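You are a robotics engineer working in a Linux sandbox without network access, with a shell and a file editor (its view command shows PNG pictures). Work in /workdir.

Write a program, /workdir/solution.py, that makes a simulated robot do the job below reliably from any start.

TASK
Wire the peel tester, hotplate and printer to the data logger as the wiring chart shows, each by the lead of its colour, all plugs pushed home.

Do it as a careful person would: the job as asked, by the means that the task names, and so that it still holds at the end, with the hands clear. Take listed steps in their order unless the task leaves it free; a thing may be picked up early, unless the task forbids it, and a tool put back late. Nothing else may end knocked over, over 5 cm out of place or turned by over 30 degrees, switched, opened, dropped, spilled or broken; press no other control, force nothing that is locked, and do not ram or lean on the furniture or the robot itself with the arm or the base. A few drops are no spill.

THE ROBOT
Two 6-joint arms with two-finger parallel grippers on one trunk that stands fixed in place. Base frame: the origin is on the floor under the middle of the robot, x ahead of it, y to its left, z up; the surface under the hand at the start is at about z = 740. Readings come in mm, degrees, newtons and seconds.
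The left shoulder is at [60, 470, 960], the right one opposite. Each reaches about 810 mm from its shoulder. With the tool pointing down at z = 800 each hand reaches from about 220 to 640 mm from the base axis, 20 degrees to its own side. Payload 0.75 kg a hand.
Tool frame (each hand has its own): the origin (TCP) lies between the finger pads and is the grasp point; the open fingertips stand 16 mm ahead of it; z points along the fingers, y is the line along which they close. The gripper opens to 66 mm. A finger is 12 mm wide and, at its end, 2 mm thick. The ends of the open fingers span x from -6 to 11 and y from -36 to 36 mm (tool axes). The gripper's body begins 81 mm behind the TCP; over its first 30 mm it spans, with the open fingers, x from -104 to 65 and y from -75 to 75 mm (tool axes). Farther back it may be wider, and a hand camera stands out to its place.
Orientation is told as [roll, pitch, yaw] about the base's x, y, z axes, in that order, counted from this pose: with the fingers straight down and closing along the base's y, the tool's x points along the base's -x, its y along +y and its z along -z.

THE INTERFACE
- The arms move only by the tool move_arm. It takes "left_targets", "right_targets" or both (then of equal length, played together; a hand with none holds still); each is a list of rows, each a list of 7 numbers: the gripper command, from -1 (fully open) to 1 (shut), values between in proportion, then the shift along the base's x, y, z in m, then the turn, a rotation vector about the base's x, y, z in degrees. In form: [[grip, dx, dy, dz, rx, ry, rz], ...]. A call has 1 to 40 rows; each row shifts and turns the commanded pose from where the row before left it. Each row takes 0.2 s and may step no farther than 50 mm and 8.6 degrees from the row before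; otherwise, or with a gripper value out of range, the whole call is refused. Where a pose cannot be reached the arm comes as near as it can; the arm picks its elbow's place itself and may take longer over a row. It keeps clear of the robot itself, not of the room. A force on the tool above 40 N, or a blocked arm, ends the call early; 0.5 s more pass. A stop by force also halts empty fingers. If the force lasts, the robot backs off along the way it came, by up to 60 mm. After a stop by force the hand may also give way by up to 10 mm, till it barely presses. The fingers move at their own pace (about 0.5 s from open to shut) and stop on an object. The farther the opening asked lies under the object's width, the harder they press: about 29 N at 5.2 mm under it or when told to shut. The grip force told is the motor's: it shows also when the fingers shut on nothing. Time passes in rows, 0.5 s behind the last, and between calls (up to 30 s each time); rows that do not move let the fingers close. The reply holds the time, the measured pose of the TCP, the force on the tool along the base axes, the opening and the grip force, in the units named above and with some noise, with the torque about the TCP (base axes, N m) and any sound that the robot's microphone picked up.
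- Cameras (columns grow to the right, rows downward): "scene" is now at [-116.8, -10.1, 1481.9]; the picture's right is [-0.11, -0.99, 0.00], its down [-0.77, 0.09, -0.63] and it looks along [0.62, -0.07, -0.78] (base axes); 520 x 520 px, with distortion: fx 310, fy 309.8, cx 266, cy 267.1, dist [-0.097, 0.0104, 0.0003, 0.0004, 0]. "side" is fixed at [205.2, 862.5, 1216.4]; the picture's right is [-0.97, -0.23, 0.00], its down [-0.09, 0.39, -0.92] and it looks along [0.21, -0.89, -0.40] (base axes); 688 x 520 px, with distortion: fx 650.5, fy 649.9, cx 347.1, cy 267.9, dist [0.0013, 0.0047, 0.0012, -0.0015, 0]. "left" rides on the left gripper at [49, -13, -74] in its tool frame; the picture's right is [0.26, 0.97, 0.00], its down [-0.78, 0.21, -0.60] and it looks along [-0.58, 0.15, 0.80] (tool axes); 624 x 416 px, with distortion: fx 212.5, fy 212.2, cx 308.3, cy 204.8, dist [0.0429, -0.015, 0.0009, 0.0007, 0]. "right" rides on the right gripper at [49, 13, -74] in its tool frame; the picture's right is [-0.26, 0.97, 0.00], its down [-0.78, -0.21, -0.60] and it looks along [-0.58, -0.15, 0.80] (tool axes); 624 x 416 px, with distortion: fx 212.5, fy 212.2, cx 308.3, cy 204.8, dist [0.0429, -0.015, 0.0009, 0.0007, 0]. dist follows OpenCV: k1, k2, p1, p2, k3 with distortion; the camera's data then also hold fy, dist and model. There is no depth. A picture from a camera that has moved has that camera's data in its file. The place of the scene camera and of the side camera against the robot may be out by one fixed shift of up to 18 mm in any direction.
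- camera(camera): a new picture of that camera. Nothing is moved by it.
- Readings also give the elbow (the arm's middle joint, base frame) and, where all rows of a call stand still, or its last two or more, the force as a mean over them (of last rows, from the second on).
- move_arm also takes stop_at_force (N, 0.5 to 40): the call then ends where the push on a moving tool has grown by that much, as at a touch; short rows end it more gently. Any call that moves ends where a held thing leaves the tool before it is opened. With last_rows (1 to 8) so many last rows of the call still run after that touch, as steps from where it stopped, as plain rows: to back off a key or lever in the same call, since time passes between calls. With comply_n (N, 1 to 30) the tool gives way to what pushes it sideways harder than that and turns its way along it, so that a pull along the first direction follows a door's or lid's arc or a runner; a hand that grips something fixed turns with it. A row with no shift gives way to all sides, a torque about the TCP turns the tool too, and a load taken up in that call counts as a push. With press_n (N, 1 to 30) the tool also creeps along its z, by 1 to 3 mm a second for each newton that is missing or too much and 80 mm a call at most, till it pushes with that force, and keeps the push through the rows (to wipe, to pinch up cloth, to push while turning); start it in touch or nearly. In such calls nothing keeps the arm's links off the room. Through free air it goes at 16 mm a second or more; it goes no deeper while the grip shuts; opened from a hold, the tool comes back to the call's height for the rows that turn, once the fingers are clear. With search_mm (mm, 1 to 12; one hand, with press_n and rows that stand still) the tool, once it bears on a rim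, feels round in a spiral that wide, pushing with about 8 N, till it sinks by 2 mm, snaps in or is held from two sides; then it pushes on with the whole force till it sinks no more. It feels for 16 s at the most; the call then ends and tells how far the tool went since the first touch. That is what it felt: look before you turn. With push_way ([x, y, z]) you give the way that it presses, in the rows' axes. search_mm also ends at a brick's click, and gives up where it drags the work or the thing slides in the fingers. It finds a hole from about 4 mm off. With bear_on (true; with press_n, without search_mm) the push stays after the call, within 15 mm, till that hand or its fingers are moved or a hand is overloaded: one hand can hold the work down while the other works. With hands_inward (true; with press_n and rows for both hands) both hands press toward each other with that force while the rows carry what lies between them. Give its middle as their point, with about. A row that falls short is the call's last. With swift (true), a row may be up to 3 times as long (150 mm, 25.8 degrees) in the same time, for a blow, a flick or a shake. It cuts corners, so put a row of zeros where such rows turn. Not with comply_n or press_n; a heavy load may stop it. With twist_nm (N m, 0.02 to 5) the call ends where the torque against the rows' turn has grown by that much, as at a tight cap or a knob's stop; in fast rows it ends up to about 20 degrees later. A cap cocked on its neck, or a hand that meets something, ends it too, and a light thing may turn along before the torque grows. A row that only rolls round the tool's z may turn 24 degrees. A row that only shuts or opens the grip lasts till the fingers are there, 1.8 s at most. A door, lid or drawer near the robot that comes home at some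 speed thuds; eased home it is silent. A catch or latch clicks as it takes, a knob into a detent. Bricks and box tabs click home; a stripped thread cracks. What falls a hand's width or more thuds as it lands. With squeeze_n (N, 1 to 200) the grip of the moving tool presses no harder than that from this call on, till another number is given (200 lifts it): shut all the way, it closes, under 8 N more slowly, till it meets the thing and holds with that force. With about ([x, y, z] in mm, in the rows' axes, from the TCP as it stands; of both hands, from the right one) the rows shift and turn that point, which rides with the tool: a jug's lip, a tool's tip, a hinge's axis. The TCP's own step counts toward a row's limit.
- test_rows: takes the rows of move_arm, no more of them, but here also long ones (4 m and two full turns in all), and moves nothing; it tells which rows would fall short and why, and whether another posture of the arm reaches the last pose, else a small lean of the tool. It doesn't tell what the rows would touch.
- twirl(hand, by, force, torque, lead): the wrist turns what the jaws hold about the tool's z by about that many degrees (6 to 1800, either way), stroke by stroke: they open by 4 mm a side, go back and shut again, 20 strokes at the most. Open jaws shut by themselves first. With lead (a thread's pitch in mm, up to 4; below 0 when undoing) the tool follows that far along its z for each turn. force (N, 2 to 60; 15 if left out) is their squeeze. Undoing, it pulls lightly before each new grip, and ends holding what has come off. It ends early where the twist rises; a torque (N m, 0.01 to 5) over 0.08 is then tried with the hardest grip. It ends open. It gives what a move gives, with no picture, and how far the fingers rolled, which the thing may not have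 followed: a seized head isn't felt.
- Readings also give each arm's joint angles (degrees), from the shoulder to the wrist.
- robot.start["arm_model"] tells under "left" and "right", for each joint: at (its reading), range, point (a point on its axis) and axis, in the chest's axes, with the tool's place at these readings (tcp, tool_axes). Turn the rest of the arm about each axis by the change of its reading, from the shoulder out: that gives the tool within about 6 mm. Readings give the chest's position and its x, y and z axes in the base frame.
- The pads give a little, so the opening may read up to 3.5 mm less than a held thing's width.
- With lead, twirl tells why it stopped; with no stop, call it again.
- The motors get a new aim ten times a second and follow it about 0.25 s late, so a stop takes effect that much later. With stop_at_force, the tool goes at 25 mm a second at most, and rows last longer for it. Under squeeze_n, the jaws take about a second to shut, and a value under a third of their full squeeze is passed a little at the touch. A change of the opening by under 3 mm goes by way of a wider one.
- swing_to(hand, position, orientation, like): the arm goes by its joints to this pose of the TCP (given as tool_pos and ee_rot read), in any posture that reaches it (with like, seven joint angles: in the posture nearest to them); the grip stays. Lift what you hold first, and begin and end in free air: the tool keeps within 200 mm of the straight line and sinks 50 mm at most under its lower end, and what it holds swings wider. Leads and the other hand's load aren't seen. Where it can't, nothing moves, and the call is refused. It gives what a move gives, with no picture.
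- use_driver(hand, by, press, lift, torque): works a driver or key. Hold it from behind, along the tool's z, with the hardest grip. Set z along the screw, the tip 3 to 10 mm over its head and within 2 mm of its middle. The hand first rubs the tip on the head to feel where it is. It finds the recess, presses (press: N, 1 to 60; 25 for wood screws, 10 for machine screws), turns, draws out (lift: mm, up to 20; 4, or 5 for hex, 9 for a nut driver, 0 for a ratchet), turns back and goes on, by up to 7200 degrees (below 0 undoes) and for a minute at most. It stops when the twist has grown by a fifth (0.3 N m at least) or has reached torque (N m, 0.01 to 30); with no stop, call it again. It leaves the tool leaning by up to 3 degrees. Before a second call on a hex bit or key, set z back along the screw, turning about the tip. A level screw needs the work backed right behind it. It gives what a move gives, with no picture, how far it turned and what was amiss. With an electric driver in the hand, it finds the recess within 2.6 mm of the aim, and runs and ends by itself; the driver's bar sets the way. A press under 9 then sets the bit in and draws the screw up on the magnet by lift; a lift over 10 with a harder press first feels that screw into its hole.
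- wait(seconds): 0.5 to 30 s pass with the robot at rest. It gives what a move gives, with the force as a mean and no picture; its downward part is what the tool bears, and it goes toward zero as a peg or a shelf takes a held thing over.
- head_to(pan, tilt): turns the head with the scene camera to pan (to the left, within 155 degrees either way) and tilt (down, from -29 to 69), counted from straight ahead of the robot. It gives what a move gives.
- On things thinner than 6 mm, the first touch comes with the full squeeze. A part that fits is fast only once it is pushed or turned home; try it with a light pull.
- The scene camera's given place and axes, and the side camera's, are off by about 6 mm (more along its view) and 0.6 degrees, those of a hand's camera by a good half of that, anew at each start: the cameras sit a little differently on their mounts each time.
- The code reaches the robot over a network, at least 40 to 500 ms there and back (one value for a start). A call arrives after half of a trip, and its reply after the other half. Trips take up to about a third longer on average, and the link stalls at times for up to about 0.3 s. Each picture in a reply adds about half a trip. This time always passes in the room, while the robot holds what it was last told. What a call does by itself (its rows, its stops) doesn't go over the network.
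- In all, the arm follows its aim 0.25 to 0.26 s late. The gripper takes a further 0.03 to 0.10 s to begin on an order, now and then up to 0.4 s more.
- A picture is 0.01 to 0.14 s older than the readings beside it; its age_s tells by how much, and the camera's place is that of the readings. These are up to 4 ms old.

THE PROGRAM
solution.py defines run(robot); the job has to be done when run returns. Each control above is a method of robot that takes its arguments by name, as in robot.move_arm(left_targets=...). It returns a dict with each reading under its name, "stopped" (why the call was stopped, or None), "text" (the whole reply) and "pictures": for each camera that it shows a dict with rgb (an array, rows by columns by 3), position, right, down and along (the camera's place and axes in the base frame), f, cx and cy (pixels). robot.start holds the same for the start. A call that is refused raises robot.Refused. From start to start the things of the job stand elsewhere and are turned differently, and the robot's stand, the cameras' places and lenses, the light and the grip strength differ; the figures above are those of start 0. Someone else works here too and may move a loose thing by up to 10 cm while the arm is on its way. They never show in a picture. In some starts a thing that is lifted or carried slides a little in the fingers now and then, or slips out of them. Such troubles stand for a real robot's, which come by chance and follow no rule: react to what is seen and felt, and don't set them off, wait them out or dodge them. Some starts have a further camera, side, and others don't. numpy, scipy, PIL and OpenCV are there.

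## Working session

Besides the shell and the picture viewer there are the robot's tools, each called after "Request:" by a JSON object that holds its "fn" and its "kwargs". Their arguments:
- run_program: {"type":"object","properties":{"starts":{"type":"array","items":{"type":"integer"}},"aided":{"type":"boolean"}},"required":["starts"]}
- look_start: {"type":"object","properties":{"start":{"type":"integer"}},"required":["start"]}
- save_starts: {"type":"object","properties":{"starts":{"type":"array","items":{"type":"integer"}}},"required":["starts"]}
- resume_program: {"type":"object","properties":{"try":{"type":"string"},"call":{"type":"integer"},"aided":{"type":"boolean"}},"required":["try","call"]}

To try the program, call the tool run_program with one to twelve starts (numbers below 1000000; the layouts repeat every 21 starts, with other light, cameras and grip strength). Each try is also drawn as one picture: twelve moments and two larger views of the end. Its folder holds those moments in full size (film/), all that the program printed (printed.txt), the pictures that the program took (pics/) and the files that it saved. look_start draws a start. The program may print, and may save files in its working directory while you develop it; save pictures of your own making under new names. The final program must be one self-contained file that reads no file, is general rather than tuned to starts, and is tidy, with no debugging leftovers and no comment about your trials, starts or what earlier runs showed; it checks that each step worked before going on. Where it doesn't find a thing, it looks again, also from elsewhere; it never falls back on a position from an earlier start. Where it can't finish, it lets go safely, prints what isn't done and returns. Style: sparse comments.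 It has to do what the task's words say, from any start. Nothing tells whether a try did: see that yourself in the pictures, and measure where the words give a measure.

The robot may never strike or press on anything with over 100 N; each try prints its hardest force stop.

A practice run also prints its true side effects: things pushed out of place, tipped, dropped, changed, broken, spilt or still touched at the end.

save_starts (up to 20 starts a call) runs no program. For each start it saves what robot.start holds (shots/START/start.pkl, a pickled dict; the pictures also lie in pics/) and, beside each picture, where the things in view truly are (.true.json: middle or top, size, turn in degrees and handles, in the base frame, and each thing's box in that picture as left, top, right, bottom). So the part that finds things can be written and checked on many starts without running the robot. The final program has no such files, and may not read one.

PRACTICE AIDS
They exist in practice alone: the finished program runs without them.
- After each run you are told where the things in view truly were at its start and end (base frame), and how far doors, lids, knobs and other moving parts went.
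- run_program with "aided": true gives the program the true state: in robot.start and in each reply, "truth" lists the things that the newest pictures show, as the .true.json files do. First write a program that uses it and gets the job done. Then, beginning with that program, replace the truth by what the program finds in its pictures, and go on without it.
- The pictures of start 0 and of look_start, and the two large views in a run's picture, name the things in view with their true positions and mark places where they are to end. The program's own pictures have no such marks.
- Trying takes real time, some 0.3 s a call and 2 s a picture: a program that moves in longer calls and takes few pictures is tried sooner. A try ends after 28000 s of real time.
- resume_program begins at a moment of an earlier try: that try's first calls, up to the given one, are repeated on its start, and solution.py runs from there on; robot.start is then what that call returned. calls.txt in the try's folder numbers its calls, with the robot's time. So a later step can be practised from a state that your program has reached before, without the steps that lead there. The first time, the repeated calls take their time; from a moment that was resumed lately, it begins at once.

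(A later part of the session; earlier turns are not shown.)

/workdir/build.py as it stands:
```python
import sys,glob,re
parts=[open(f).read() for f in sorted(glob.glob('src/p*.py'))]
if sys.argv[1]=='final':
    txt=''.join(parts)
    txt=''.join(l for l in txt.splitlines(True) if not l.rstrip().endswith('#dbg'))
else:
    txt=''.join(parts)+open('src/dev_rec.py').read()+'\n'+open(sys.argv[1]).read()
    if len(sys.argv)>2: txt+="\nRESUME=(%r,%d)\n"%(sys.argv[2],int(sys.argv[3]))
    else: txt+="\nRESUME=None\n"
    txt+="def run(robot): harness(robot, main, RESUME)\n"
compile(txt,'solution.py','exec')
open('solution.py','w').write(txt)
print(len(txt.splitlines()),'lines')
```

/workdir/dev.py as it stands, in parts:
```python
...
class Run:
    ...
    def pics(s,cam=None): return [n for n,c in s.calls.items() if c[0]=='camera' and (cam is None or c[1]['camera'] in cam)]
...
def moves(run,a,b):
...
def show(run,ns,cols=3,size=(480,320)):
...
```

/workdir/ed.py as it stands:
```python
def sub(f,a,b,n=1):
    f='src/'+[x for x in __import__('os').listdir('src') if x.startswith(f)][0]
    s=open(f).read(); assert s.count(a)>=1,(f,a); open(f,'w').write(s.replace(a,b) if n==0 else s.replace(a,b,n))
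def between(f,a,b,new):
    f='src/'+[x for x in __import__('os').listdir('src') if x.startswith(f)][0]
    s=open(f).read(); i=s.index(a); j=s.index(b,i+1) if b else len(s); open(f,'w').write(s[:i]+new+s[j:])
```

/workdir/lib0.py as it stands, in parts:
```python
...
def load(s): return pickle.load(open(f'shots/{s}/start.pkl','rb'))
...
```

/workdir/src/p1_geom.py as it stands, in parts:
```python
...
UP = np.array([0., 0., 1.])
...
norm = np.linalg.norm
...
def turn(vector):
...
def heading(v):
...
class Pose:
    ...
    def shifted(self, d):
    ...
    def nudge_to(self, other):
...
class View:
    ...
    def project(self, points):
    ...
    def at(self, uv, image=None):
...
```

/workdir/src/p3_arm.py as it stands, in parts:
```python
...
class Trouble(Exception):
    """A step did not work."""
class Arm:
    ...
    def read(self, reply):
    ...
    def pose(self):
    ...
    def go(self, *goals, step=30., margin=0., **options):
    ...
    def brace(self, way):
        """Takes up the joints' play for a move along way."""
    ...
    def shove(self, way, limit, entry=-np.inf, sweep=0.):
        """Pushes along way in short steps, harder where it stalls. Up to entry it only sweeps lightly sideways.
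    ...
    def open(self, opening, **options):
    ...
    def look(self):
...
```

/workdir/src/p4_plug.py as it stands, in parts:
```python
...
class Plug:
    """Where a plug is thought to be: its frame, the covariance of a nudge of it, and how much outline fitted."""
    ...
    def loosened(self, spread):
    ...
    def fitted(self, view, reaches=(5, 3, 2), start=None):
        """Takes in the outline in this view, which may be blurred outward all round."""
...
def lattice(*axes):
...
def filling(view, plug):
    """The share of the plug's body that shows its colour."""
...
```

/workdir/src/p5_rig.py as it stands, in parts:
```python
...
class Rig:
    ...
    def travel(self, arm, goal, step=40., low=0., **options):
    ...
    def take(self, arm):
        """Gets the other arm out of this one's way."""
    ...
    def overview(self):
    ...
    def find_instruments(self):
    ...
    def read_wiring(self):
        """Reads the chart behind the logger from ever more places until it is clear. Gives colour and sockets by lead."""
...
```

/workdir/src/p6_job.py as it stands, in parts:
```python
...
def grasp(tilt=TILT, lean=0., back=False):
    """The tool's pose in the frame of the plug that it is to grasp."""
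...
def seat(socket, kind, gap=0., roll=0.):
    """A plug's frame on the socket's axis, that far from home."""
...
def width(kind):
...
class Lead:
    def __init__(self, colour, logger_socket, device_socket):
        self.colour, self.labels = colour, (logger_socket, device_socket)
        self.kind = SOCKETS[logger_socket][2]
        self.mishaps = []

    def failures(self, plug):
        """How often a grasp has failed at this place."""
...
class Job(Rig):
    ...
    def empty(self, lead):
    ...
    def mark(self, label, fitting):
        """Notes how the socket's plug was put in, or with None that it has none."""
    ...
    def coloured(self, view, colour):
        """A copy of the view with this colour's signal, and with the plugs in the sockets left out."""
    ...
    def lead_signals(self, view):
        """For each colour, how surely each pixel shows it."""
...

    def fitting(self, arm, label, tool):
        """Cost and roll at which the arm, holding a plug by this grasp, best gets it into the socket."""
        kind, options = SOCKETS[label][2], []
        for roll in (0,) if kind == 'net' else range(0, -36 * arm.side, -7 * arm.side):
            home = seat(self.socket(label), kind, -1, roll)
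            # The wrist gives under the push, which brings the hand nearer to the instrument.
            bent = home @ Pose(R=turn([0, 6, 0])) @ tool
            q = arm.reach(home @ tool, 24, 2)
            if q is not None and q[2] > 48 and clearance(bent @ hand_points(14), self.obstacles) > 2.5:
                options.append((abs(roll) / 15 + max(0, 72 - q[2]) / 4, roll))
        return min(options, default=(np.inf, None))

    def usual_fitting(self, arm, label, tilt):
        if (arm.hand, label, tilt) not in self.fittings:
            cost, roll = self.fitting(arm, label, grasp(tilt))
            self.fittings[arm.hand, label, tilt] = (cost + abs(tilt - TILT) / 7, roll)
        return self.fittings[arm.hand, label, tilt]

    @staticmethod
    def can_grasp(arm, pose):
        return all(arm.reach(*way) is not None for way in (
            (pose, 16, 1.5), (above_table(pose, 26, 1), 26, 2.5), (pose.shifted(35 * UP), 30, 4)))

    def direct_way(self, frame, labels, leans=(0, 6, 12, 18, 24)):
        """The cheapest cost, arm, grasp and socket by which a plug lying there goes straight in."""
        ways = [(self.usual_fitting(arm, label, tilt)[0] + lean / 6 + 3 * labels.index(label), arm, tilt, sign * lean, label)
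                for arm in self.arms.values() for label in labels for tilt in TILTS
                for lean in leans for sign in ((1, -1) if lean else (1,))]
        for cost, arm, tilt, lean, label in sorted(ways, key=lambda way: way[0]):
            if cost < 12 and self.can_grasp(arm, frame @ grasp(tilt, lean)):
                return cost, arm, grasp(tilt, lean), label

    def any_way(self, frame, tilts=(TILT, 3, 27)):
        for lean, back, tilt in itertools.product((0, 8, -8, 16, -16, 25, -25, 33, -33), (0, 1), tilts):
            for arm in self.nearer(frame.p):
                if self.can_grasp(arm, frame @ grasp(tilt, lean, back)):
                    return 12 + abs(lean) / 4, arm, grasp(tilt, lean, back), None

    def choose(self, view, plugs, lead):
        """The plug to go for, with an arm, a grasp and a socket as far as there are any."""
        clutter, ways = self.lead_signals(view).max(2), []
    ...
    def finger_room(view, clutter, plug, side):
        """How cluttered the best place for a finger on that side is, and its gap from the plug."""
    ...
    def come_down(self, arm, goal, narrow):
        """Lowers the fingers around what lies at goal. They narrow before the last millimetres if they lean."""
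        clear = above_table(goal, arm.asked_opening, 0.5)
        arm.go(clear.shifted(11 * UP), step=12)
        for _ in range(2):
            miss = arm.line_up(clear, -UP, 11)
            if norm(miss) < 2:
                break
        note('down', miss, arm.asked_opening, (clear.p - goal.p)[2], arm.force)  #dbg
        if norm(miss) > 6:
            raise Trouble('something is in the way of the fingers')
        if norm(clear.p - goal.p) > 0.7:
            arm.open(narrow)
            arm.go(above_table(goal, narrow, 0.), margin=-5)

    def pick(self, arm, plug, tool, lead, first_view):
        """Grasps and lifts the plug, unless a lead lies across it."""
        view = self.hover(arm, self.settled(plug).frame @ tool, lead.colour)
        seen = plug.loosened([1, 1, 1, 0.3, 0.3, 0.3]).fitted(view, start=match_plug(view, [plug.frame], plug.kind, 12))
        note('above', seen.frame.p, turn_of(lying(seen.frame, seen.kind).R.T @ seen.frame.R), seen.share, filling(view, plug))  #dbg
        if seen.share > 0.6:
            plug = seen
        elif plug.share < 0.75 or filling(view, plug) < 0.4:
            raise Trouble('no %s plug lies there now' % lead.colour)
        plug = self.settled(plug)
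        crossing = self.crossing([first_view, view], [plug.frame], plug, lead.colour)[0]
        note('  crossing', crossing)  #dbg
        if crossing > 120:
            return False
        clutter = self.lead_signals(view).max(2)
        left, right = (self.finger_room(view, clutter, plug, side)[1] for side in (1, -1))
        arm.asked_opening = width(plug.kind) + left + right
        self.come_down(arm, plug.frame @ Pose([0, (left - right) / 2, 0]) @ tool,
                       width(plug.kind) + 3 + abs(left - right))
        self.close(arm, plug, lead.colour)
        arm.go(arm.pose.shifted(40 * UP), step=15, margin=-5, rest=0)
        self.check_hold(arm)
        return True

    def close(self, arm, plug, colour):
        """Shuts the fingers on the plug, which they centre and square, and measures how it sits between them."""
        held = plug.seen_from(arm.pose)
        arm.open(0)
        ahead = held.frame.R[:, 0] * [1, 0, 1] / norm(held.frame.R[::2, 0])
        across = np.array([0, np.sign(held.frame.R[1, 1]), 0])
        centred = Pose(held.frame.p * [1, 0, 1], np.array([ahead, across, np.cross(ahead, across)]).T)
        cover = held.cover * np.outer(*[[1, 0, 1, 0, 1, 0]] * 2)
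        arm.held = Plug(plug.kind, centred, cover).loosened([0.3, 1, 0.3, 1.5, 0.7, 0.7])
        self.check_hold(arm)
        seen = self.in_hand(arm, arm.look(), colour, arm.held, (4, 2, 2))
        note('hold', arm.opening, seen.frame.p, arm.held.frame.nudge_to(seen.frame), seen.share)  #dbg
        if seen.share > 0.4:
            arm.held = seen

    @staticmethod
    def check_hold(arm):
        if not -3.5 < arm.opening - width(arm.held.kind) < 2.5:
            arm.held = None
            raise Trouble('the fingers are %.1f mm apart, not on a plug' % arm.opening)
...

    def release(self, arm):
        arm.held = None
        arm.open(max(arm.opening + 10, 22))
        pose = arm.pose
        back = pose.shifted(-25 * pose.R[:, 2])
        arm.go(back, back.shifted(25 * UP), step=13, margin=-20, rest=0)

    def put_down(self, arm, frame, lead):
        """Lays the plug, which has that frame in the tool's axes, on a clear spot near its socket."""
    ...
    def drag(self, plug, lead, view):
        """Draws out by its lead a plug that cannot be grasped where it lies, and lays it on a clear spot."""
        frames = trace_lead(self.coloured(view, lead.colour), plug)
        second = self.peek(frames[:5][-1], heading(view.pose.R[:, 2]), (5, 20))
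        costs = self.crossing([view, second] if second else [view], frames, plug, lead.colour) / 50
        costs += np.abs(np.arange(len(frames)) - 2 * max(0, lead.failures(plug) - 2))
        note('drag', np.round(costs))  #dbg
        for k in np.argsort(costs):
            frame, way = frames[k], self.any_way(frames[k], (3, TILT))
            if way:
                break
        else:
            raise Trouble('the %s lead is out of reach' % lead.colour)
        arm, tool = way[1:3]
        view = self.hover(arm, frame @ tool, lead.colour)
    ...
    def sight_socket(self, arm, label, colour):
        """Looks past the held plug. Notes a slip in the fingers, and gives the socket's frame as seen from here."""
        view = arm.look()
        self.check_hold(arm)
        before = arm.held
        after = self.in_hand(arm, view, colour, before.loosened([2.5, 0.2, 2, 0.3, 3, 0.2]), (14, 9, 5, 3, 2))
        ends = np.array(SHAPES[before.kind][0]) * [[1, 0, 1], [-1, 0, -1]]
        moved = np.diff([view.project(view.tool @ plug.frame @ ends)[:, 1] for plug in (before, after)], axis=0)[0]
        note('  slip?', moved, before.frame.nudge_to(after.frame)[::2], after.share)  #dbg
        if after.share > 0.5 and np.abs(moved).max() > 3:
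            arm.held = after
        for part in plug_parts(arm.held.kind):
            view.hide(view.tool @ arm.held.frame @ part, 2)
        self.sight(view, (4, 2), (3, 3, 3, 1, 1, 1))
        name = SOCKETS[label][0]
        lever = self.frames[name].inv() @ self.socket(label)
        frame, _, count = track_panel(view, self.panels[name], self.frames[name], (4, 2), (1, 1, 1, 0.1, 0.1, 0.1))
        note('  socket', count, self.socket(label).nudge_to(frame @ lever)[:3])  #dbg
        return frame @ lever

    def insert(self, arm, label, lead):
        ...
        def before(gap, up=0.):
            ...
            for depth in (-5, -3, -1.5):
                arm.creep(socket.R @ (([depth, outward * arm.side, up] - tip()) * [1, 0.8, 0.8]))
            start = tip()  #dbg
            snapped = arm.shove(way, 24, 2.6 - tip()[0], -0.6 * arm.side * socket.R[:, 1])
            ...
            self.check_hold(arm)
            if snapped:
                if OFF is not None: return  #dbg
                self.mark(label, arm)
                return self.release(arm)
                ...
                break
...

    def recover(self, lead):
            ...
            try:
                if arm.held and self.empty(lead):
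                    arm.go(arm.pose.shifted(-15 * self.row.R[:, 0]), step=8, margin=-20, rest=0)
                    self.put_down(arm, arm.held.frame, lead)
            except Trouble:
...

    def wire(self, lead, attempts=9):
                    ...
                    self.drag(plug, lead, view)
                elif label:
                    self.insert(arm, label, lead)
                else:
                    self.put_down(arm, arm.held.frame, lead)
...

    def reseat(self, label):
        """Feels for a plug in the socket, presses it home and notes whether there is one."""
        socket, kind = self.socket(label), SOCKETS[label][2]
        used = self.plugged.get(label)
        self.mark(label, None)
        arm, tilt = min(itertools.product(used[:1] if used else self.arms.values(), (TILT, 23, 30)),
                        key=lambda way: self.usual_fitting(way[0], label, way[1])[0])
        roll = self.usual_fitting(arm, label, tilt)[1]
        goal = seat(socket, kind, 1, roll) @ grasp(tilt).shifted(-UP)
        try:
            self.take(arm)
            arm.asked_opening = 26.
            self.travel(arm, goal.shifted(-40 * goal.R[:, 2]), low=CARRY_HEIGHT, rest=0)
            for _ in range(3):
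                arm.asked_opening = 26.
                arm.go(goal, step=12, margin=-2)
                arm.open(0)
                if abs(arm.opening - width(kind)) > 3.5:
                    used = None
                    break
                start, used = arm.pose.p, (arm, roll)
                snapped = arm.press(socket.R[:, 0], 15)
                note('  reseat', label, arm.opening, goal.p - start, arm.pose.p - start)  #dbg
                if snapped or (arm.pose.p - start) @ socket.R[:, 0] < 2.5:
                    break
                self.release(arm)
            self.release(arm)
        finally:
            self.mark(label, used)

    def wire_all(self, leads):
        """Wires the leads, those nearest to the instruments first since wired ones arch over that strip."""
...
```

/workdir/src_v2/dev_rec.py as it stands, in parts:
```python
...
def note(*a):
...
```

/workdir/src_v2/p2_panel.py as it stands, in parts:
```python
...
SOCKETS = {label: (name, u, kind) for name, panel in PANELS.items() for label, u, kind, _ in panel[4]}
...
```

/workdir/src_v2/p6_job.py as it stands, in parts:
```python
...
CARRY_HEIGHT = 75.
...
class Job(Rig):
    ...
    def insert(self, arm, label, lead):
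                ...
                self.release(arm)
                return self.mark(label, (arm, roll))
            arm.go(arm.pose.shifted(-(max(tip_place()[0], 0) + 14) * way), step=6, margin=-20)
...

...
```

```bash
cd /workdir && cp -r src src_v3 && cat > edit4.py <<'EOF'
from ed import *
between('p6', '    def reseat(self, label):', '    def wire_all(', '''    def reseat(self, label):
        """Feels for a plug in the socket, presses it home and notes whether there is one."""
        socket, kind, fitting = self.socket(label), SOCKETS[label][2], self.plugged.get(label)
        self.mark(label, None)
        try:
            ways = [(self.fitting(arm, label, grasp(tilt), rolls), arm, tilt) for tilt in TILTS for arm, rolls in
                    ([(fitting[0], fitting[1:])] if fitting else [(arm, None) for arm in self.arms.values()])]
            (_, roll), arm, tilt = min(ways, key=lambda way: way[0][0] + way[2] / 7)
            if roll is None:
                raise Trouble('%s is out of reach' % label)
            goal, way = seat(socket, kind, 1, roll) @ grasp(tilt).shifted(-UP), socket.R[:, 0]
            self.take(arm)
            arm.asked_opening = 24.
            self.travel(arm, goal.shifted(-40 * goal.R[:, 2]), low=CARRY_HEIGHT, rest=0)
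            for _ in range(3):
                arm.go(goal, step=12, margin=-2)
                arm.open(0)
                start, fitting = arm.pose.p, (arm, roll) if abs(arm.opening - width(kind)) < 3.5 else None
                if fitting:
                    arm.brace(way)
                    snapped = arm.shove(way, 20)
                    note('  reseat', label, arm.opening, snapped, goal.p - start, arm.pose.p - start)  #dbg
                moved = (arm.pose.p - start) @ way
                self.release(arm)
                if not fitting or snapped or moved < 2.5:
                    break
        finally:
            self.mark(label, fitting)

''')
sub('p6', '''    def fitting(self, arm, label, tool):''', '''    def fitting(self, arm, label, tool, rolls=None):''')
sub('p6', '''        for roll in (0,) if kind == 'net' else range(0, -36 * arm.side, -7 * arm.side):''',
 '''        for roll in rolls or ((0,) if kind == 'net' else range(0, -36 * arm.side, -7 * arm.side)):''')
sub('p6', 'self.mark(label, arm)', 'self.mark(label, (arm, roll))')
sub('p6', '''            if norm(miss) < 2:
                break
        note('down',''', '''            if not 2 < norm(miss) < 6:
                break
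        note('down',''')
sub('p6', '''        left, right = (self.finger_room(view, clutter, plug, side)[1] for side in (1, -1))
''', '''        costs, (left, right) = zip(*(self.finger_room(view, clutter, plug, side) for side in (1, -1)))
        note('  room', np.array(costs), left, right)  #dbg
        if max(costs) > 0.52 and not lead.on_side:
            return False
''')
sub('p6', '''        if max(costs) > 0.52 and not lead.on_side:''', '''        if max(costs) > 0.52 and lead.failures(plug) != 3:''')
sub('p6', '''        arm.open(max(arm.opening + 10, 22))''', '''        arm.open(max(arm.opening + 12, 22))''')
sub('p6', '''        arm.held = Plug(plug.kind, centred, cover).loosened([0.3, 1, 0.3, 1.5, 0.7, 0.7])
        self.check_hold(arm)
        seen = self.in_hand(arm, arm.look(), colour, arm.held, (4, 2, 2))
        note('hold', arm.opening, seen.frame.p, arm.held.frame.nudge_to(seen.frame), seen.share)  #dbg
        if seen.share > 0.4:
            arm.held = seen
''', '''        arm.held = Plug(plug.kind, centred, cover).loosened([0.3, 1, 0.3, 1.5, 0.7, 0.7])
        self.check_hold(arm)
        view = self.in_hand(arm, arm.look(), colour)
        seen = arm.held.fitted(view, (4, 2, 2))
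        note('hold', arm.opening, seen.frame.p, arm.held.frame.nudge_to(seen.frame), seen.share, filling(view, seen))  #dbg
        if seen.share > (0.25 if colour == 'black' else 0.4):
            arm.held = seen
        elif filling(view, arm.held) < 0.3:
            arm.held = None
            raise Trouble('the fingers hold no %s plug' % colour)
''')
between('p6', '    @staticmethod\n    def check_hold', '    def release(', '''    @staticmethod
    def check_hold(arm):
        if not 8.5 < arm.opening < width(arm.held.kind) + 2.5:
            arm.held = None
            raise Trouble('the fingers are %.1f mm apart, not on a plug' % arm.opening)

    def in_hand(self, arm, view, colour):
        """The view in the tool's axes, for a plug of that colour between the fingers."""
        view = self.coloured(view, colour)
        if colour != 'black':
            view.free[:] = 1
        view.pose = arm.mount
        return view

''')
sub('p6', '''        after = self.in_hand(arm, view, colour, before.loosened([2.5, 0.2, 2, 0.3, 3, 0.2]), (14, 9, 5, 3, 2))''',
 '''        after = before.loosened([2.5, 0.2, 2, 0.3, 3, 0.2]).fitted(self.in_hand(arm, view, colour), (14, 9, 5, 3, 2))''')
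sub('p6', '''        if after.share > 0.5 and np.abs(moved).max() > 3:''', '''        if after.share > (0.3 if colour == 'black' else 0.5) and np.abs(moved).max() > 3:''')
sub('p6', '''                if arm.held and self.empty(lead):
''', '''                if arm.held and self.empty(lead):
                    self.check_hold(arm)
''')
sub('p6', '''                elif label:
                    self.insert(arm, label, lead)
''', '''                elif lead.kind == 'net' and arm.opening < 12.5:
                    lead.roll = -lead.roll
                    self.put_down(arm, arm.held.frame @ Pose(R=turn([lead.roll, 0, 0])), lead)
                elif label:
                    self.insert(arm, label, lead)
''')
sub('p6', '''        self.mishaps = []
''', '''        self.mishaps = []
        self.roll = 50  # by which a flat plug that lies on its side is tipped over
''')
sub('p6', '''        costs += np.abs(np.arange(len(frames)) - 2 * max(0, lead.failures(plug) - 2))
''', '''        clutter, beside = self.lead_signals(view).max(2), lattice(range(-9, 4, 3), (-12, -9, -6, 6, 9, 12), (-3,))
        costs += [30 * view.at(view.project(frame @ beside), clutter).mean() for frame in frames]
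        costs += np.abs(np.arange(len(frames)) - 2 * max(0, lead.failures(plug) - 2))
''')
EOF
python3 edit4.py
cat > e7.py <<'EOF'
def main(robot, job=None):
    if job is None:
        job = Job(robot)
        job.find_instruments()
        job.leads = [Lead(*lead) for lead in job.read_wiring()]
        note([(l.colour, l.labels) for l in job.leads])
        for n, f in job.frames.items(): note(n, f.p, heading(f.R[:, 0]))
    job.wire_all(job.leads)
    job.overview()
    print('missing', [l for l in SOCKETS if l not in job.plugged])
EOF
python3 build.py e7.py; python3 - <<'EOF'
import pickle,glob,collections
for d in sorted(glob.glob('runs/018*'))+sorted(glob.glob('runs/016*')):
    c=pickle.load(open(d+'/calls.pkl','rb'))
    print(d,collections.Counter(str(v[2].get('heard')) for v in c.values()))
EOF
grep -h "hold" runs/016*/log.txt | awk '{print $3}' | sort -n | tr '\n' ' '
```

```text
1653 lines
runs/018_start3 Counter({'None': 567, 'snap': 12, 'pop': 10})
runs/018_start4 Counter({'None': 524, 'snap': 10, 'pop': 9})
runs/018_start7 Counter({'None': 17})
runs/016_start3 Counter({'None': 770, 'snap': 12, 'thud': 1, 'pop': 1})
runs/016_start4 Counter({'None': 539, 'snap': 12})
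runs/016_start5 Counter({'None': 44})
runs/016_start6 Counter({'None': 728, 'snap': 9})
10.50 10.60 10.70 10.70 10.70 10.80 10.80 10.90 10.90 10.90 10.90 10.90 10.90 10.90 11.00 11.00 11.00 11.00 11.00 11.00 11.00 11.00 11.10 11.10 11.30 11.70 11.90 11.90 11.90 11.90 11.90 12.00 12.00 12.00 12.10 12.10 12.10 12.20 14.60 14.80 14.80 14.90 15.00 15.10 
```

Request:
{"fn": "run_program", "kwargs": {"starts": [108,110,111,113,114,115,116,117]}}

```text
start 108: the program ran to its end; ended at 5556 s after 2636 calls; force stops 0; side effects: none; picture: runs/019_start108/film.png
truly, at the start (base frame, mm): red lead middle [458.0, 63.0, 742.0]; red plug middle [416.0, 209.0, 746.0], turned 9.0 degrees; red plug middle [455.0, 215.0, 746.0], turned 9.0 degrees; blue lead middle [315.0, -63.0, 743.0]; blue plug middle [286.0, -212.0, 746.0], turned 170.0 degrees; blue plug middle [326.0, -214.0, 746.0], turned -180.0 degrees; black lead middle [470.0, 176.0, 743.0]; black plug middle [434.0, 324.0, 746.0], turned -6.0 degrees; black plug middle [474.0, 319.0, 746.0], turned -6.0 degrees; yellow lead middle [294.0, 168.0, 744.0]; yellow plug middle [258.0, 315.0, 746.0], turned 6.0 degrees; yellow plug middle [297.0, 319.0, 746.0], turned 3.0 degrees; orange lead middle [399.0, -67.0, 742.0]; orange plug middle [422.0, -214.0, 746.0], turned -169.0 degrees; orange plug middle [460.0, -205.0, 746.0], turned -159.0 degrees; green lead middle [278.0, -221.0, 743.0]
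truly, at the end (base frame, mm): red lead middle [422.0, 207.0, 762.0]; red plug middle [523.0, 63.0, 776.0], turned -90.0 degrees; red plug middle [523.0, 330.0, 776.0], turned -90.0 degrees; blue lead middle [425.0, 196.0, 759.0]; blue plug middle [523.0, 105.0, 776.0], turned 93.0 degrees; blue plug middle [523.0, 270.0, 776.0], turned 65.0 degrees; black lead middle [357.0, 192.0, 758.0]; black plug middle [284.0, 179.0, 748.0], turned 10.0 degrees; black plug middle [521.0, 210.0, 776.0], turned -89.0 degrees; yellow lead middle [330.0, 142.0, 734.0]; yellow plug middle [193.0, 177.0, 600.0], turned -91.0 degrees; yellow plug middle [523.0, 21.0, 776.0], turned 93.0 degrees; orange lead middle [401.0, -106.0, 754.0]; orange plug middle [521.0, -262.0, 776.0], turned -91.0 degrees; orange plug middle [520.0, -62.0, 775.0], turned -92.0 degrees; green lead middle [387.0, -241.0, 755.0]
missing ['PROBE']

start 110: the program ran to its end; ended at 1453 s after 768 calls; force stops 0; side effects: none; picture: runs/019_start110/film.png
truly, at the start (base frame, mm): red lead middle [332.0, 238.0, 742.0]; red plug middle [325.0, 390.0, 746.0], turned -5.0 degrees; red plug middle [365.0, 386.0, 746.0], turned -5.0 degrees; blue lead middle [297.0, -247.0, 742.0]; blue plug middle [363.0, -384.0, 746.0], turned -147.0 degrees; blue plug middle [396.0, -362.0, 746.0], turned -147.0 degrees; black lead middle [410.0, 172.0, 743.0]; black plug middle [408.0, 336.0, 746.0], turned -11.0 degrees; black plug middle [446.0, 297.0, 746.0], turned 12.0 degrees; yellow lead middle [244.0, 279.0, 742.0]; yellow plug middle [235.0, 431.0, 746.0], turned -4.0 degrees; yellow plug middle [275.0, 428.0, 746.0], turned -4.0 degrees; orange lead middle [401.0, -8.0, 743.0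]; orange plug middle [376.0, -155.0, 746.0], turned 179.0 degrees; orange plug middle [416.0, -156.0, 746.0], turned 179.0 degrees; green lead middle [352.0, -138.0, 742.0]
truly, at the end (base frame, mm): red lead middle [341.0, 250.0, 756.0]; red plug middle [473.0, 380.0, 776.0], turned -90.0 degrees; red plug middle [473.0, 113.0, 776.0], turned -90.0 degrees; blue lead middle [335.0, 208.0, 753.0]; blue plug middle [473.0, 155.0, 776.0], turned -89.0 degrees; blue plug middle [473.0, 320.0, 776.0], turned -90.0 degrees; black lead middle [376.0, 123.0, 757.0]; black plug middle [471.0, 29.0, 775.0], turned -90.0 degrees; black plug middle [471.0, 260.0, 776.0], turned -90.0 degrees; yellow lead middle [380.0, -66.0, 775.0]; yellow plug middle [473.0, -148.0, 776.0], turned 90.0 degrees; yellow plug middle [473.0, 71.0, 776.0], turned -90.0 degrees; orange lead middle [369.0, -46.0, 753.0]; orange plug middle [471.0, -211.0, 776.0], turned -92.0 degrees; orange plug middle [470.0, -12.0, 775.0], turned -92.0 degrees; green lead middle [347.0, -205.0, 753.0]
missing []

start 111: the program ran to its end; ended at 4339 s after 2031 calls; force stops 0; side effects: none; picture: runs/019_start111/film.png
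truly, at the start (base frame, mm): red lead middle [253.0, 80.0, 743.0]; red plug middle [258.0, 232.0, 746.0], turned -10.0 degrees; red plug middle [298.0, 225.0, 746.0], turned -10.0 degrees; blue lead middle [270.0, -115.0, 742.0]; blue plug middle [258.0, -267.0, 746.0], turned -177.0 degrees; blue plug middle [298.0, -265.0, 746.0], turned -177.0 degrees; black lead middle [417.0, 72.0, 745.0]; black plug middle [426.0, 219.0, 747.0], turned -14.0 degrees; black plug middle [469.0, 213.0, 746.0], turned -12.0 degrees; yellow lead middle [379.0, 180.0, 743.0]; yellow plug middle [312.0, 306.0, 746.0], turned 8.0 degrees; yellow plug middle [344.0, 335.0, 746.0], turned 23.0 degrees; orange lead middle [466.0, -77.0, 742.0]; orange plug middle [430.0, -218.0, 746.0], turned 166.0 degrees; orange plug middle [469.0, -228.0, 746.0], turned 166.0 degrees; green lead middle [380.0, -139.0, 743.0]
truly, at the end (base frame, mm): red lead middle [308.0, 61.0, 749.0]; red plug middle [258.0, 236.0, 746.0], turned -26.0 degrees; red plug middle [523.0, 63.0, 776.0], turned -89.0 degrees; blue lead middle [317.0, -12.0, 749.0]; blue plug middle [236.0, -245.0, 746.0], turned 172.0 degrees; blue plug middle [523.0, 105.0, 776.0], turned -89.0 degrees; black lead middle [408.0, 76.0, 754.0]; black plug middle [521.0, -21.0, 776.0], turned -90.0 degrees; black plug middle [521.0, 210.0, 776.0], turned -89.0 degrees; yellow lead middle [458.0, -77.0, 770.0]; yellow plug middle [523.0, -198.0, 776.0], turned -80.0 degrees; yellow plug middle [523.0, 21.0, 776.0], turned 93.0 degrees; orange lead middle [387.0, -171.0, 754.0]; orange plug middle [521.0, -261.0, 776.0], turned -91.0 degrees; orange plug middle [520.0, -62.0, 775.0], turned -90.0 degrees; green lead middle [392.0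, -240.0, 753.0]
missing ['LOAD', 'TRAVEL']

start 113: the program ran to its end; ended at 1620 s after 969 calls; force stops 0; side effects: none; picture: runs/019_start113/film.png
truly, at the start (base frame, mm): red lead middle [303.0, 236.0, 743.0]; red plug middle [384.0, 370.0, 746.0], turned -40.0 degrees; red plug middle [405.0, 338.0, 746.0], turned -32.0 degrees; blue lead middle [374.0, -43.0, 745.0]; blue plug middle [277.0, -162.0, 746.0], turned 155.0 degrees; blue plug middle [315.0, -181.0, 746.0], turned 146.0 degrees; black lead middle [465.0, 122.0, 742.0]; black plug middle [438.0, 269.0, 746.0], turned 3.0 degrees; black plug middle [478.0, 271.0, 746.0], turned 3.0 degrees; yellow lead middle [311.0, 221.0, 744.0]; yellow plug middle [260.0, 367.0, 746.0], turned 19.0 degrees; yellow plug middle [289.0, 365.0, 746.0], turned 17.0 degrees; orange lead middle [423.0, -99.0, 743.0]; orange plug middle [458.0, -244.0, 746.0], turned -158.0 degrees; orange plug middle [496.0, -230.0, 746.0], turned -158.0 degrees; green lead middle [310.0, -176.0, 745.0]
truly, at the end (base frame, mm): red lead middle [390.0, 238.0, 756.0]; red plug middle [523.0, 380.0, 776.0], turned -90.0 degrees; red plug middle [523.0, 113.0, 776.0], turned -90.0 degrees; blue lead middle [459.0, 148.0, 774.0]; blue plug middle [523.0, 320.0, 776.0], turned -90.0 degrees; blue plug middle [523.0, 155.0, 776.0], turned -90.0 degrees; black lead middle [466.0, 91.0, 752.0]; black plug middle [521.0, 29.0, 776.0], turned -90.0 degrees; black plug middle [521.0, 260.0, 776.0], turned -90.0 degrees; yellow lead middle [439.0, 11.0, 765.0]; yellow plug middle [523.0, -148.0, 776.0], turned 90.0 degrees; yellow plug middle [523.0, 71.0, 776.0], turned -90.0 degrees; orange lead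 middle [442.0, -55.0, 759.0]; orange plug middle [520.0, -13.0, 776.0], turned -91.0 degrees; orange plug middle [521.0, -212.0, 776.0], turned -91.0 degrees; green lead middle [424.0, -186.0, 761.0]
missing []

start 114: the program ran to its end; ended at 3523 s after 1983 calls; force stops 0; side effects: none; picture: runs/019_start114/film.png
truly, at the start (base frame, mm): red lead middle [411.0, 267.0, 746.0]; red plug middle [441.0, 412.0, 746.0], turned -20.0 degrees; red plug middle [479.0, 399.0, 746.0], turned -20.0 degrees; blue lead middle [383.0, -93.0, 743.0]; blue plug middle [298.0, -212.0, 746.0], turned 148.0 degrees; blue plug middle [327.0, -239.0, 746.0], turned 155.0 degrees; black lead middle [462.0, 164.0, 742.0]; black plug middle [459.0, 314.0, 746.0], turned -6.0 degrees; black plug middle [499.0, 309.0, 746.0], turned -6.0 degrees; yellow lead middle [377.0, 96.0, 744.0]; yellow plug middle [340.0, 244.0, 746.0], turned 3.0 degrees; yellow plug middle [380.0, 246.0, 746.0], turned 4.0 degrees; orange lead middle [499.0, -172.0, 753.0]; orange plug middle [451.0, -313.0, 746.0], turned 133.0 degrees; orange plug middle [491.0, -319.0, 746.0], turned 177.0 degrees; green lead middle [449.0, -243.0, 742.0]
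truly, at the end (base frame, mm): red lead middle [412.0, 169.0, 756.0]; red plug middle [523.0, 63.0, 776.0], turned -90.0 degrees; red plug middle [523.0, 330.0, 776.0], turned 90.0 degrees; blue lead middle [417.0, 145.0, 765.0]; blue plug middle [523.0, 270.0, 776.0], turned -50.0 degrees; blue plug middle [523.0, 105.0, 776.0], turned -90.0 degrees; black lead middle [422.0, 52.0, 775.0]; black plug middle [521.0, -21.0, 776.0], turned 90.0 degrees; black plug middle [521.0, 210.0, 776.0], turned -89.0 degrees; yellow lead middle [428.0, -24.0, 767.0]; yellow plug middle [523.0, -197.0, 776.0], turned 88.0 degrees; yellow plug middle [523.0, 21.0, 776.0], turned 93.0 degrees; orange lead middle [471.0, -136.0, 762.0]; orange plug middle [521.0, -262.0, 776.0], turned -87.0 degrees; orange plug middle [520.0, -62.0, 776.0], turned -94.0 degrees; green lead middle [367.0, -247.0, 759.0]
missing ['DATA']

start 115: the program ran to its end; ended at 1419 s after 790 calls; force stops 0; side effects: none; picture: runs/019_start115/film.png
truly, at the start (base frame, mm): red lead middle [486.0, 279.0, 743.0]; red plug middle [424.0, 409.0, 746.0], turned 30.0 degrees; red plug middle [458.0, 430.0, 746.0], turned 30.0 degrees; blue lead middle [287.0, -180.0, 742.0]; blue plug middle [284.0, -331.0, 746.0], turned -173.0 degrees; blue plug middle [324.0, -327.0, 746.0], turned -173.0 degrees; black lead middle [479.0, 100.0, 742.0]; black plug middle [449.0, 246.0, 746.0], turned 4.0 degrees; black plug middle [489.0, 249.0, 746.0], turned 4.0 degrees; yellow lead middle [370.0, 276.0, 742.0]; yellow plug middle [341.0, 424.0, 746.0], turned 4.0 degrees; yellow plug middle [381.0, 427.0, 746.0], turned 4.0 degrees; orange lead middle [446.0, -128.0, 744.0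]; orange plug middle [459.0, -278.0, 747.0], turned -165.0 degrees; orange plug middle [497.0, -266.0, 746.0], turned -177.0 degrees; green lead middle [459.0, -143.0, 743.0]
truly, at the end (base frame, mm): red lead middle [421.0, 227.0, 756.0]; red plug middle [523.0, 113.0, 776.0], turned -90.0 degrees; red plug middle [523.0, 380.0, 776.0], turned -90.0 degrees; blue lead middle [436.0, 296.0, 765.0]; blue plug middle [523.0, 155.0, 776.0], turned -90.0 degrees; blue plug middle [523.0, 320.0, 776.0], turned -90.0 degrees; black lead middle [388.0, 149.0, 751.0]; black plug middle [521.0, 260.0, 776.0], turned -90.0 degrees; black plug middle [521.0, 29.0, 776.0], turned -91.0 degrees; yellow lead middle [405.0, -21.0, 753.0]; yellow plug middle [523.0, -148.0, 776.0], turned -91.0 degrees; yellow plug middle [523.0, 71.0, 776.0], turned -90.0 degrees; orange lead middle [403.0, -104.0, 752.0]; orange plug middle [520.0, -12.0, 775.0], turned -91.0 degrees; orange plug middle [521.0, -212.0, 776.0], turned -91.0 degrees; green lead middle [435.0, -181.0, 759.0]
missing []

start 116: the program ran to its end; ended at 2807 s after 1572 calls; force stops 0; side effects: none; picture: runs/019_start116/film.png
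truly, at the start (base frame, mm): red lead middle [355.0, 191.0, 742.0]; red plug middle [353.0, 342.0, 746.0], turned -7.0 degrees; red plug middle [393.0, 338.0, 746.0], turned -7.0 degrees; blue lead middle [275.0, -31.0, 743.0]; blue plug middle [259.0, -181.0, 746.0], turned 176.0 degrees; blue plug middle [273.0, -182.0, 746.0], turned 180.0 degrees; black lead middle [394.0, 69.0, 742.0]; black plug middle [438.0, 212.0, 746.0], turned -25.0 degrees; black plug middle [474.0, 195.0, 746.0], turned -25.0 degrees; yellow lead middle [272.0, 126.0, 743.0]; yellow plug middle [254.0, 276.0, 746.0], turned -1.0 degrees; yellow plug middle [294.0, 276.0, 746.0], turned -1.0 degrees; orange lead middle [377.0, -185.0, 743.0]; orange plug middle [438.0, -321.0, 747.0], turned -154.0 degrees; orange plug middle [490.0, -286.0, 747.0], turned -136.0 degrees; green lead middle [449.0, -238.0, 742.0]
truly, at the end (base frame, mm): red lead middle [391.0, 196.0, 753.0]; red plug middle [523.0, 330.0, 776.0], turned -90.0 degrees; red plug middle [523.0, 63.0, 776.0], turned -90.0 degrees; blue lead middle [396.0, 159.0, 761.0]; blue plug middle [523.0, 270.0, 776.0], turned -89.0 degrees; blue plug middle [523.0, 105.0, 776.0], turned -90.0 degrees; black lead middle [466.0, 48.0, 756.0]; black plug middle [520.0, -20.0, 775.0], turned -91.0 degrees; black plug middle [521.0, 210.0, 776.0], turned -89.0 degrees; yellow lead middle [299.0, 75.0, 705.0]; yellow plug middle [207.0, 84.0, 500.0], turned 18.0 degrees; yellow plug middle [523.0, 21.0, 776.0], turned -90.0 degrees; orange lead middle [402.0, -152.0, 754.0]; orange plug middle [520.0, -62.0, 775.0], turned -91.0 degrees; orange plug middle [521.0, -261.0, 776.0], turned -92.0 degrees; green lead middle [452.0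, -222.0, 757.0]
missing ['PROBE']

start 117: the program ran to its end; ended at 1724 s after 910 calls; force stops 2, the hardest at 40 N; side effects: none; picture: runs/019_start117/film.png
truly, at the start (base frame, mm): red lead middle [452.0, 144.0, 742.0]; red plug middle [361.0, 265.0, 746.0], turned 29.0 degrees; red plug middle [396.0, 285.0, 746.0], turned 29.0 degrees; blue lead middle [380.0, -109.0, 743.0]; blue plug middle [296.0, -235.0, 746.0], turned 155.0 degrees; blue plug middle [331.0, -252.0, 746.0], turned 154.0 degrees; black lead middle [495.0, 232.0, 744.0]; black plug middle [469.0, 376.0, 746.0], turned 7.0 degrees; black plug middle [508.0, 381.0, 746.0], turned 7.0 degrees; yellow lead middle [307.0, 293.0, 742.0]; yellow plug middle [370.0, 431.0, 746.0], turned -32.0 degrees; yellow plug middle [404.0, 410.0, 746.0], turned -32.0 degrees; orange lead middle [452.0, -221.0, 742.0]; orange plug middle [439.0, -369.0, 746.0], turned -177.0 degrees; orange plug middle [479.0, -368.0, 746.0], turned -177.0 degrees; green lead middle [390.0, -181.0, 743.0]
truly, at the end (base frame, mm): red lead middle [399.0, 197.0, 752.0]; red plug middle [523.0, 330.0, 776.0], turned -90.0 degrees; red plug middle [523.0, 63.0, 775.0], turned -90.0 degrees; blue lead middle [458.0, 113.0, 759.0]; blue plug middle [523.0, 270.0, 776.0], turned -90.0 degrees; blue plug middle [523.0, 104.0, 776.0], turned -89.0 degrees; black lead middle [471.0, 53.0, 762.0]; black plug middle [521.0, 210.0, 776.0], turned -90.0 degrees; black plug middle [520.0, -21.0, 775.0], turned -89.0 degrees; yellow lead middle [431.0, -23.0, 758.0]; yellow plug middle [523.0, 21.0, 776.0], turned -90.0 degrees; yellow plug middle [523.0, -198.0, 776.0], turned -90.0 degrees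; orange lead middle [474.0, -106.0, 751.0]; orange plug middle [520.0, -63.0, 775.0], turned -88.0 degrees; orange plug middle [521.0, -262.0, 776.0], turned -90.0 degrees; green lead middle [456.0, -158.0, 765.0]
missing []
```

```bash
cd /workdir; for s in 108 110 111 113 114 115 116 117; do echo "== $s"; grep TROUBLE runs/019_start$s/log.txt | sed 's/^\[[0-9]*\] TROUBLE //; s/[0-9.]* mm/N mm/' | cut -c1-70 | sort | uniq -c | sort -rn | head -7;  tail -1 runs/019_start$s/log.txt; python3 - <<EOF
import pickle
c=pickle.load(open('runs/019_start$s/calls.pkl','rb'))
print([(k,v[2].get('heard')) for k,v in c.items() if v[2].get('heard') and v[2].get('heard')!='snap'], [(k,v[2]['stopped'][:60]) for k,v in c.items() if v[2].get('stopped')])
EOF
done; grep -h "push" runs/019*/log.txt | awk '{print $5,$6,$7}' | sed 's/^[0-9] //' | awk '{print $1,$2}' | sort | uniq -c
```

```text
== 108
     10 no yellow plug lies there now
      8 no black plug lies there now
      4 the yellow lead is out of reach
      4 OUT 1 OUT 1 is out of reach
      1 the right arm was stopped: stopped in row 5 (right hand): the arm was 
      1 the right arm did not get there
      1 the left arm was stopped: stopped in row 12 (left hand): the held thin
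[2636] wall 4484.29 in calls 3830.10
[(454, 'pop'), (456, 'pop'), (996, 'pop'), (1903, 'pop')] [(395, 'stopped in row 4 (right hand): the arm was blocked; the comm'), (416, 'stopped in row 5 (right hand): the arm was blocked; the comm'), (568, 'stopped in row 20 (left hand): the arm was blocked (arm near'), (973, 'stopped in row 12 (left hand): the held thing left the tool;')]
== 110
      1 something is in the way of the fingers
      1 CH 1 is out of reach
[768] wall 1169.96 in calls 1014.39
[] [(450, 'stopped in row 21 (left hand): the arm was blocked (arm near'), (484, 'stopped in row 17 (left hand): the arm was blocked (arm near')]
== 111
     36 something is in the way of the fingers
     32 the fingers missed the red lead
      4 OUT 1 OUT 1 is out of reach
      1 CH 1 is out of reach
[2031] wall 2995.53 in calls 2587.62
[] []
== 113
      2 something is in the way of the fingers
      1 the fingers are N mm apart, not on a plug
      1 OUT 2 OUT 2 is out of reach
[969] wall 1410.62 in calls 1242.07
[(595, 'pop')] [(462, 'stopped in row 22 (left hand): the arm was blocked (arm near')]
== 114
      7 the fingers missed the red lead
      4 the fingers are N mm apart, not on a plug
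      3 something is in the way of the fingers
      1 the fingers missed the blue lead
      1 the blue plug did not go into CH 1
      1 no blue plug lies there now
[1983] wall 3282.69 in calls 2886.16
[(302, 'thud')] []
== 115
      2 something is in the way of the fingers
      1 OUT 1 OUT 1 is out of reach
[790] wall 1246.30 in calls 1069.10
[] []
== 116
      7 something is in the way of the fingers
      1 the fingers missed the yellow lead
      1 the black plug did not go into OUT 1
[1572] wall 2215.47 in calls 1952.56
[] []
== 117
      2 the fingers are N mm apart, not on a plug
      1 the yellow plug did not go into CH 3
      1 something is in the way of the fingers
      1 DATA the right arm was stopped: stopped in row 3 (right hand): the for
[910] wall 1475.57 in calls 1322.10
[] [(749, 'stopped in row 3 (right hand): the force on the tool passed '), (830, 'stopped in row 2 (left hand): the force on the tool passed i')]
      9 0 False
     34 0 True
      8 1 False
      1 1 True
      2 2 False
      5 2 True
      1 3 False
      1 4 False
      1 5 False
      1 6 False
      1 7 False
      1 8 False
      1 False [-1.05
      1 False [-1.32
      1 False [-1.42
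      1 False [-1.47
      1 False [-1.49
      1 False [-1.67
      1 False [-1.83
      1 False [-2.01
      2 False [-2.22
      1 False [-2.25
      1 False [-2.27
      1 False [-2.29
      2 False [-2.3
      1 False [-2.31
      1 False [-2.7
      2 False [-2.77
      1 False [-2.81
      1 False [-2.88
      1 False [-2.96
      1 False [-3.54
      1 False [-3.77
      1 True [-0.46
      1 True [-0.63
      1 True [-0.64
      1 True [-0.72
      1 True [-0.74
      1 True [-0.78
      1 True [-0.81
      1 True [-0.87
      1 True [-0.89
      1 True [-0.96
      1 True [-0.97
      1 True [-1.
      1 True [-1.07
      2 True [-1.1
      1 True [-1.12
      1 True [-1.2
      1 True [-1.21
      3 True [-1.22
      1 True [-1.24
      1 True [-1.25
      1 True [-1.26
      1 True [-1.28
      1 True [-1.29
      1 True [-1.31
      1 True [-1.34
      1 True [-1.35
      1 True [-1.36
      2 True [-1.38
      1 True [-1.42
      2 True [-1.43
      1 True [-1.52
      1 True [-1.65
      1 True [-1.66
      1 True [-1.69
      1 True [-1.71
      1 True [-1.76
      1 True [-1.77
      4 True [-1.79
      1 True [-1.83
      1 True [-1.86
      1 True [-1.89
      1 True [-2.1
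      1 True [-2.24
      1 True [-2.37
      1 True [-2.4
      1 True [-2.63
      1 True [-2.73
```

```bash
cd /workdir && ./lg 019_start111 | grep -n "TROUBLE\|checkpoint\|^.* way \|down\|pinch\|drag" | grep -v "insert" | sed -n '25,62p' | cut -c1-190
```

```text
113:[288] put down [372.6 -38.25 746. ] 90.01
114:[292] checkpoint yellow ['PROBE']
116:[296] way right PROBE [306.41 30.79 746.82] [ 0. -15. 0.]
120:[301] down [ 0.08 -1.38 -1.23] 22.50 0.23 [ 0. -1. 2.7]
127:[324] checkpoint blue ['CH 1', 'TRAVEL']
130:[330] way right None [ 299.29 -260.13 745.81] [ 0. -15. 0.]
133:[334] drag [19. 25. 24. 7. 4. 5. 8. 16. 23. 29.]
134:[338] down [-0.33 -0.95 -1.31] 20.00 0.00 [-0.4 0.9 2.2]
135:[339] pinch 4 0.00 2.50
136:[340] put down [372.64 41.8 746. ] 0.01
137:[344] checkpoint blue ['CH 1', 'TRAVEL']
140:[351] way left CH 1 [378.41 35.26 745.13] [ 0. -15. 0.]
144:[356] down [ 0.22 -0.75 2.16] 19.50 0.00 [-1.9 1.4 1.3]
146:[359] TROUBLE CH 1 is out of reach
147:[360] put down [407.62 121.81 746. ] 0.01
148:[366] checkpoint blue ['CH 1', 'TRAVEL']
150:[370] way right None [ 238.25 -256.62 747.33] [ 0. -15. 0.]
153:[374] drag [6. 1. 2. 3.]
154:[378] down [ 0.62 -2.27 -7.91] 20.00 0.00 [1.1 0.9 2.4]
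155:[378] TROUBLE something is in the way of the fingers
156:[380] checkpoint blue ['CH 1', 'TRAVEL']
158:[384] way right None [ 238.63 -256.57 747.46] [ 0. -15. 0.]
162:[388] down [ 0.26 -0.43 -13.43] 26 0.42 [-1.4 -2.8 2.3]
163:[388] TROUBLE something is in the way of the fingers
164:[390] checkpoint blue ['CH 1', 'TRAVEL']
167:[397] way left CH 1 [411.02 120.44 748.66] [ 0. -15. 0.]
171:[401] down [ 0.06 0.62 -0.16] 26 0.00 [ 0.5 -0.9 1.8]
178:[425] checkpoint blue ['TRAVEL']
180:[429] way right None [ 238.36 -241.44 746.8 ] [ 0. -15. 0.]
184:[433] down [ 0.85 0.07 -12.91] 26 0.46 [ 2.1 2.5 -1.2]
185:[433] TROUBLE something is in the way of the fingers
186:[437] checkpoint blue ['TRAVEL']
188:[442] way right None [ 238.09 -241.73 746.57] [ 0. -15. 0.]
192:[446] down [ -2.07 -0.96 -13.42] 26 0.54 [ 0. -0.2 0.8]
193:[446] TROUBLE something is in the way of the fingers
194:[448] checkpoint blue ['TRAVEL']
196:[452] way right None [ 238.15 -241.53 746.61] [ 0. -15. 0.]
197:[454] drag [1. 1. 2. 3. 4. 5. 6. 7. 8. 9.]
```

```bash
cd /workdir && python3 - <<'EOF'
exec(open('dev.py').read())
moves('019_start111',385,390)
moves('019_start111',430,434)
show('019_start111',[n for n in Run('019_start111').pics() if 380<=n<=392 or 425<=n<=434])
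r=Run('019_start111'); print(r.calls[388][2]['text'][:600])
EOF
./lg 019_start111 | grep "red" | head -8;  ./lg 019_start111 | grep -A12 "checkpoint red \['LOAD" | head -30 | cut -c1-200
```

```text
385 r 19 g0.09 [-19.  45. -21.] -> [ 246. -251.  805.] [  3. -19. -76.] F [1. 1. 2.] q [ 60.  16. 127. -20.  50. 150.] 30.0  
386 camera {'camera': 'right'}
387 r 4 g0.21 [ -3.  -2. -33.] -> [ 243. -252.  776.] [  2. -18. -76.] F [1. 1. 2.] q [ 60.  20. 128. -20.  45. 151.] 26.1  
388 r 6 g0.21 [  3.   6. -14.] -> [ 242. -251.  774.] [  2. -17. -76.] F [-1. -3.  2.] q [ 60.  20. 128. -20.  44. 151.] 26.1  
389 r 2 g-0.15 [0. 0. 0.] -> [ 243. -249.  773.] [  3. -17. -76.] F [ 1. -0.  0.] q [ 60.  20. 128. -20.  44. 151.] 38.1  
390 r 4 g-0.15 [-1.  9. 72.] -> [ 238. -245.  838.] [  3. -17. -76.] F [-0. -2. -3.] q [ 61.  10. 126. -17.  56. 148.] 38.1  
430 r 23 g0.09 [-19.  44. -23.] -> [ 243. -238.  794.] [  4. -19. -93.] F [2. 1. 2.] q [ 60.  21. 122. -15.  54. 163.] 30.0  
431 camera {'camera': 'right'}
432 r 3 g0.21 [ -1.  -1. -23.] -> [ 242. -236.  775.] [  3. -17. -93.] F [-0.  1.  2.] q [ 59.  23. 123. -14.  49. 162.] 26.2  
433 r 6 g0.21 [  4.   5. -13.] -> [ 241. -238.  773.] [  3. -16. -92.] F [ 2.  2. -1.] q [ 59.  23. 123. -14.  48. 162.] 26.2  
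434 l 2 g-0.06 [0. 0. 0.] -> [319. 491. 973.] [-0. -1. -3.] F [2. 0. 1.] q [ -5. -16. 124.   0.  72.  -8.] 34.7  
clock: 776.8
left_tool_pos: [317.1, 490.0, 969.2]
left_ee_rot: [-0.4, -0.1, -2.2]
left_contact_force: [1.3, -0.4, 0.8]
left_moment: [-0.01, -0.01, 0.02]
left_opening: 34.9
left_gripper_force: 0.1
left_joint angles: [-4.7, -16.2, 0.0, 124.8, 0.4, 71.4, -7.1]
left_elbow: [34.5, 468.7, 1264.3]
right_tool_pos: [241.8, -251.1, 773.9]
right_ee_rot: [2.3, -17.4, -76.0]
right_contact_force: [-1.4, -2.8, 2.3]
right_moment: [-0.13, 0.03, 0.01]
right_opening: 26.1
right_gripper_force: 0.0
right_joint angles: [59.9, 20.5, 0.0, 127.9, -19.7, 44.3, 151.2]
right_elbow: [144.4, -332.3, 1221.8]
right hand out 
[44] [('red', ('CH 2', 'LOAD')), ('blue', ('CH 1', 'TRAVEL')), ('black', ('OUT 1', 'MOTOR')), ('yellow', ('CH 3', 'PROBE')), ('orange', ('OUT 2', 'HEATER')), ('green', ('NET', 'DATA'))]
[472] checkpoint red ['CH 2', 'LOAD']
[504] checkpoint red ['LOAD']
[514] checkpoint red ['LOAD']
[524] checkpoint red ['LOAD']
[536] checkpoint red ['LOAD']
[548] TROUBLE the fingers missed the red lead
[550] checkpoint red ['LOAD']
[504] checkpoint red ['LOAD']
[508] plugs [284. 228. 747.] [([258.9, 235.4, 747.5], [-5., -3., 64.], 1.0))]
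[508] way left LOAD [258.91 235.42 747.5 ] [ 0. -15. 0.]
[510] above [258.57 234.66 745.82] [-3.53 0.21 0.01] 1.00 1.00
[510] crossing 0
[510] room [0. 0.] 7 7
[512] down [-0.19 -0.99 -8.09] 26 0.72 [-1.8 2.2 4.5]
[512] TROUBLE something is in the way of the fingers
[514] checkpoint red ['LOAD']
[518] plugs [284. 228. 747.] [([258.8, 235.2, 747.7], [-6., -1., 63.], 1.0))]
[518] way left LOAD [258.78 235.18 747.69] [ 0. -15. 0.]
[520] above [258.42 234.24 746.03] [-2.75 0.65 0.02] 1.00 1.00
[520] crossing 0
[520] room [0. 0.] 7 7
[522] down [-1.12 -0.28 -9.54] 26 0.60 [-1.3 1.8 2.2]
[522] TROUBLE something is in the way of the fingers
[524] checkpoint red ['LOAD']
[528] plugs [284. 228. 747.] [([259. , 235.1, 746.8], [-5., -1., 63.], 1.0))]
[528] way left LOAD [259.04 235.14 746.77] [ 0. -15. 0.]
[530] drag [13. 10. 11. 14. 13. 9. 7. 7. 9. 9. 10. 13. 20. 27. 23. 15. 16. 17. 18.]
[534] down [-2.61 2.44 -5.06] 20.00 0.00 [-0.4 -0.7 1.9]
[534] TROUBLE something is in the way of the fingers
[536] checkpoint red ['LOAD']
[540] plugs [284. 228. 747.] [([258.8, 235.4, 747.3], [-5., -0., 63.], 1.0))]
[540] way left LOAD [258.85 235.42 747.27] [ 0. -15. 0.]
[542] drag [15. 11. 10. 11. 10. 7. 5. 5. 12. 11. 9. 13. 23. 26. 21. 13. 14. 15.]
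[547] down [ 0.9 0.38 -4.66] 20.00 0.00 [0.8 0. 2. ]
[548] pinch 6 0.00 0.00
[548] TROUBLE the fingers missed the red lead
[550] checkpoint red ['LOAD']
```

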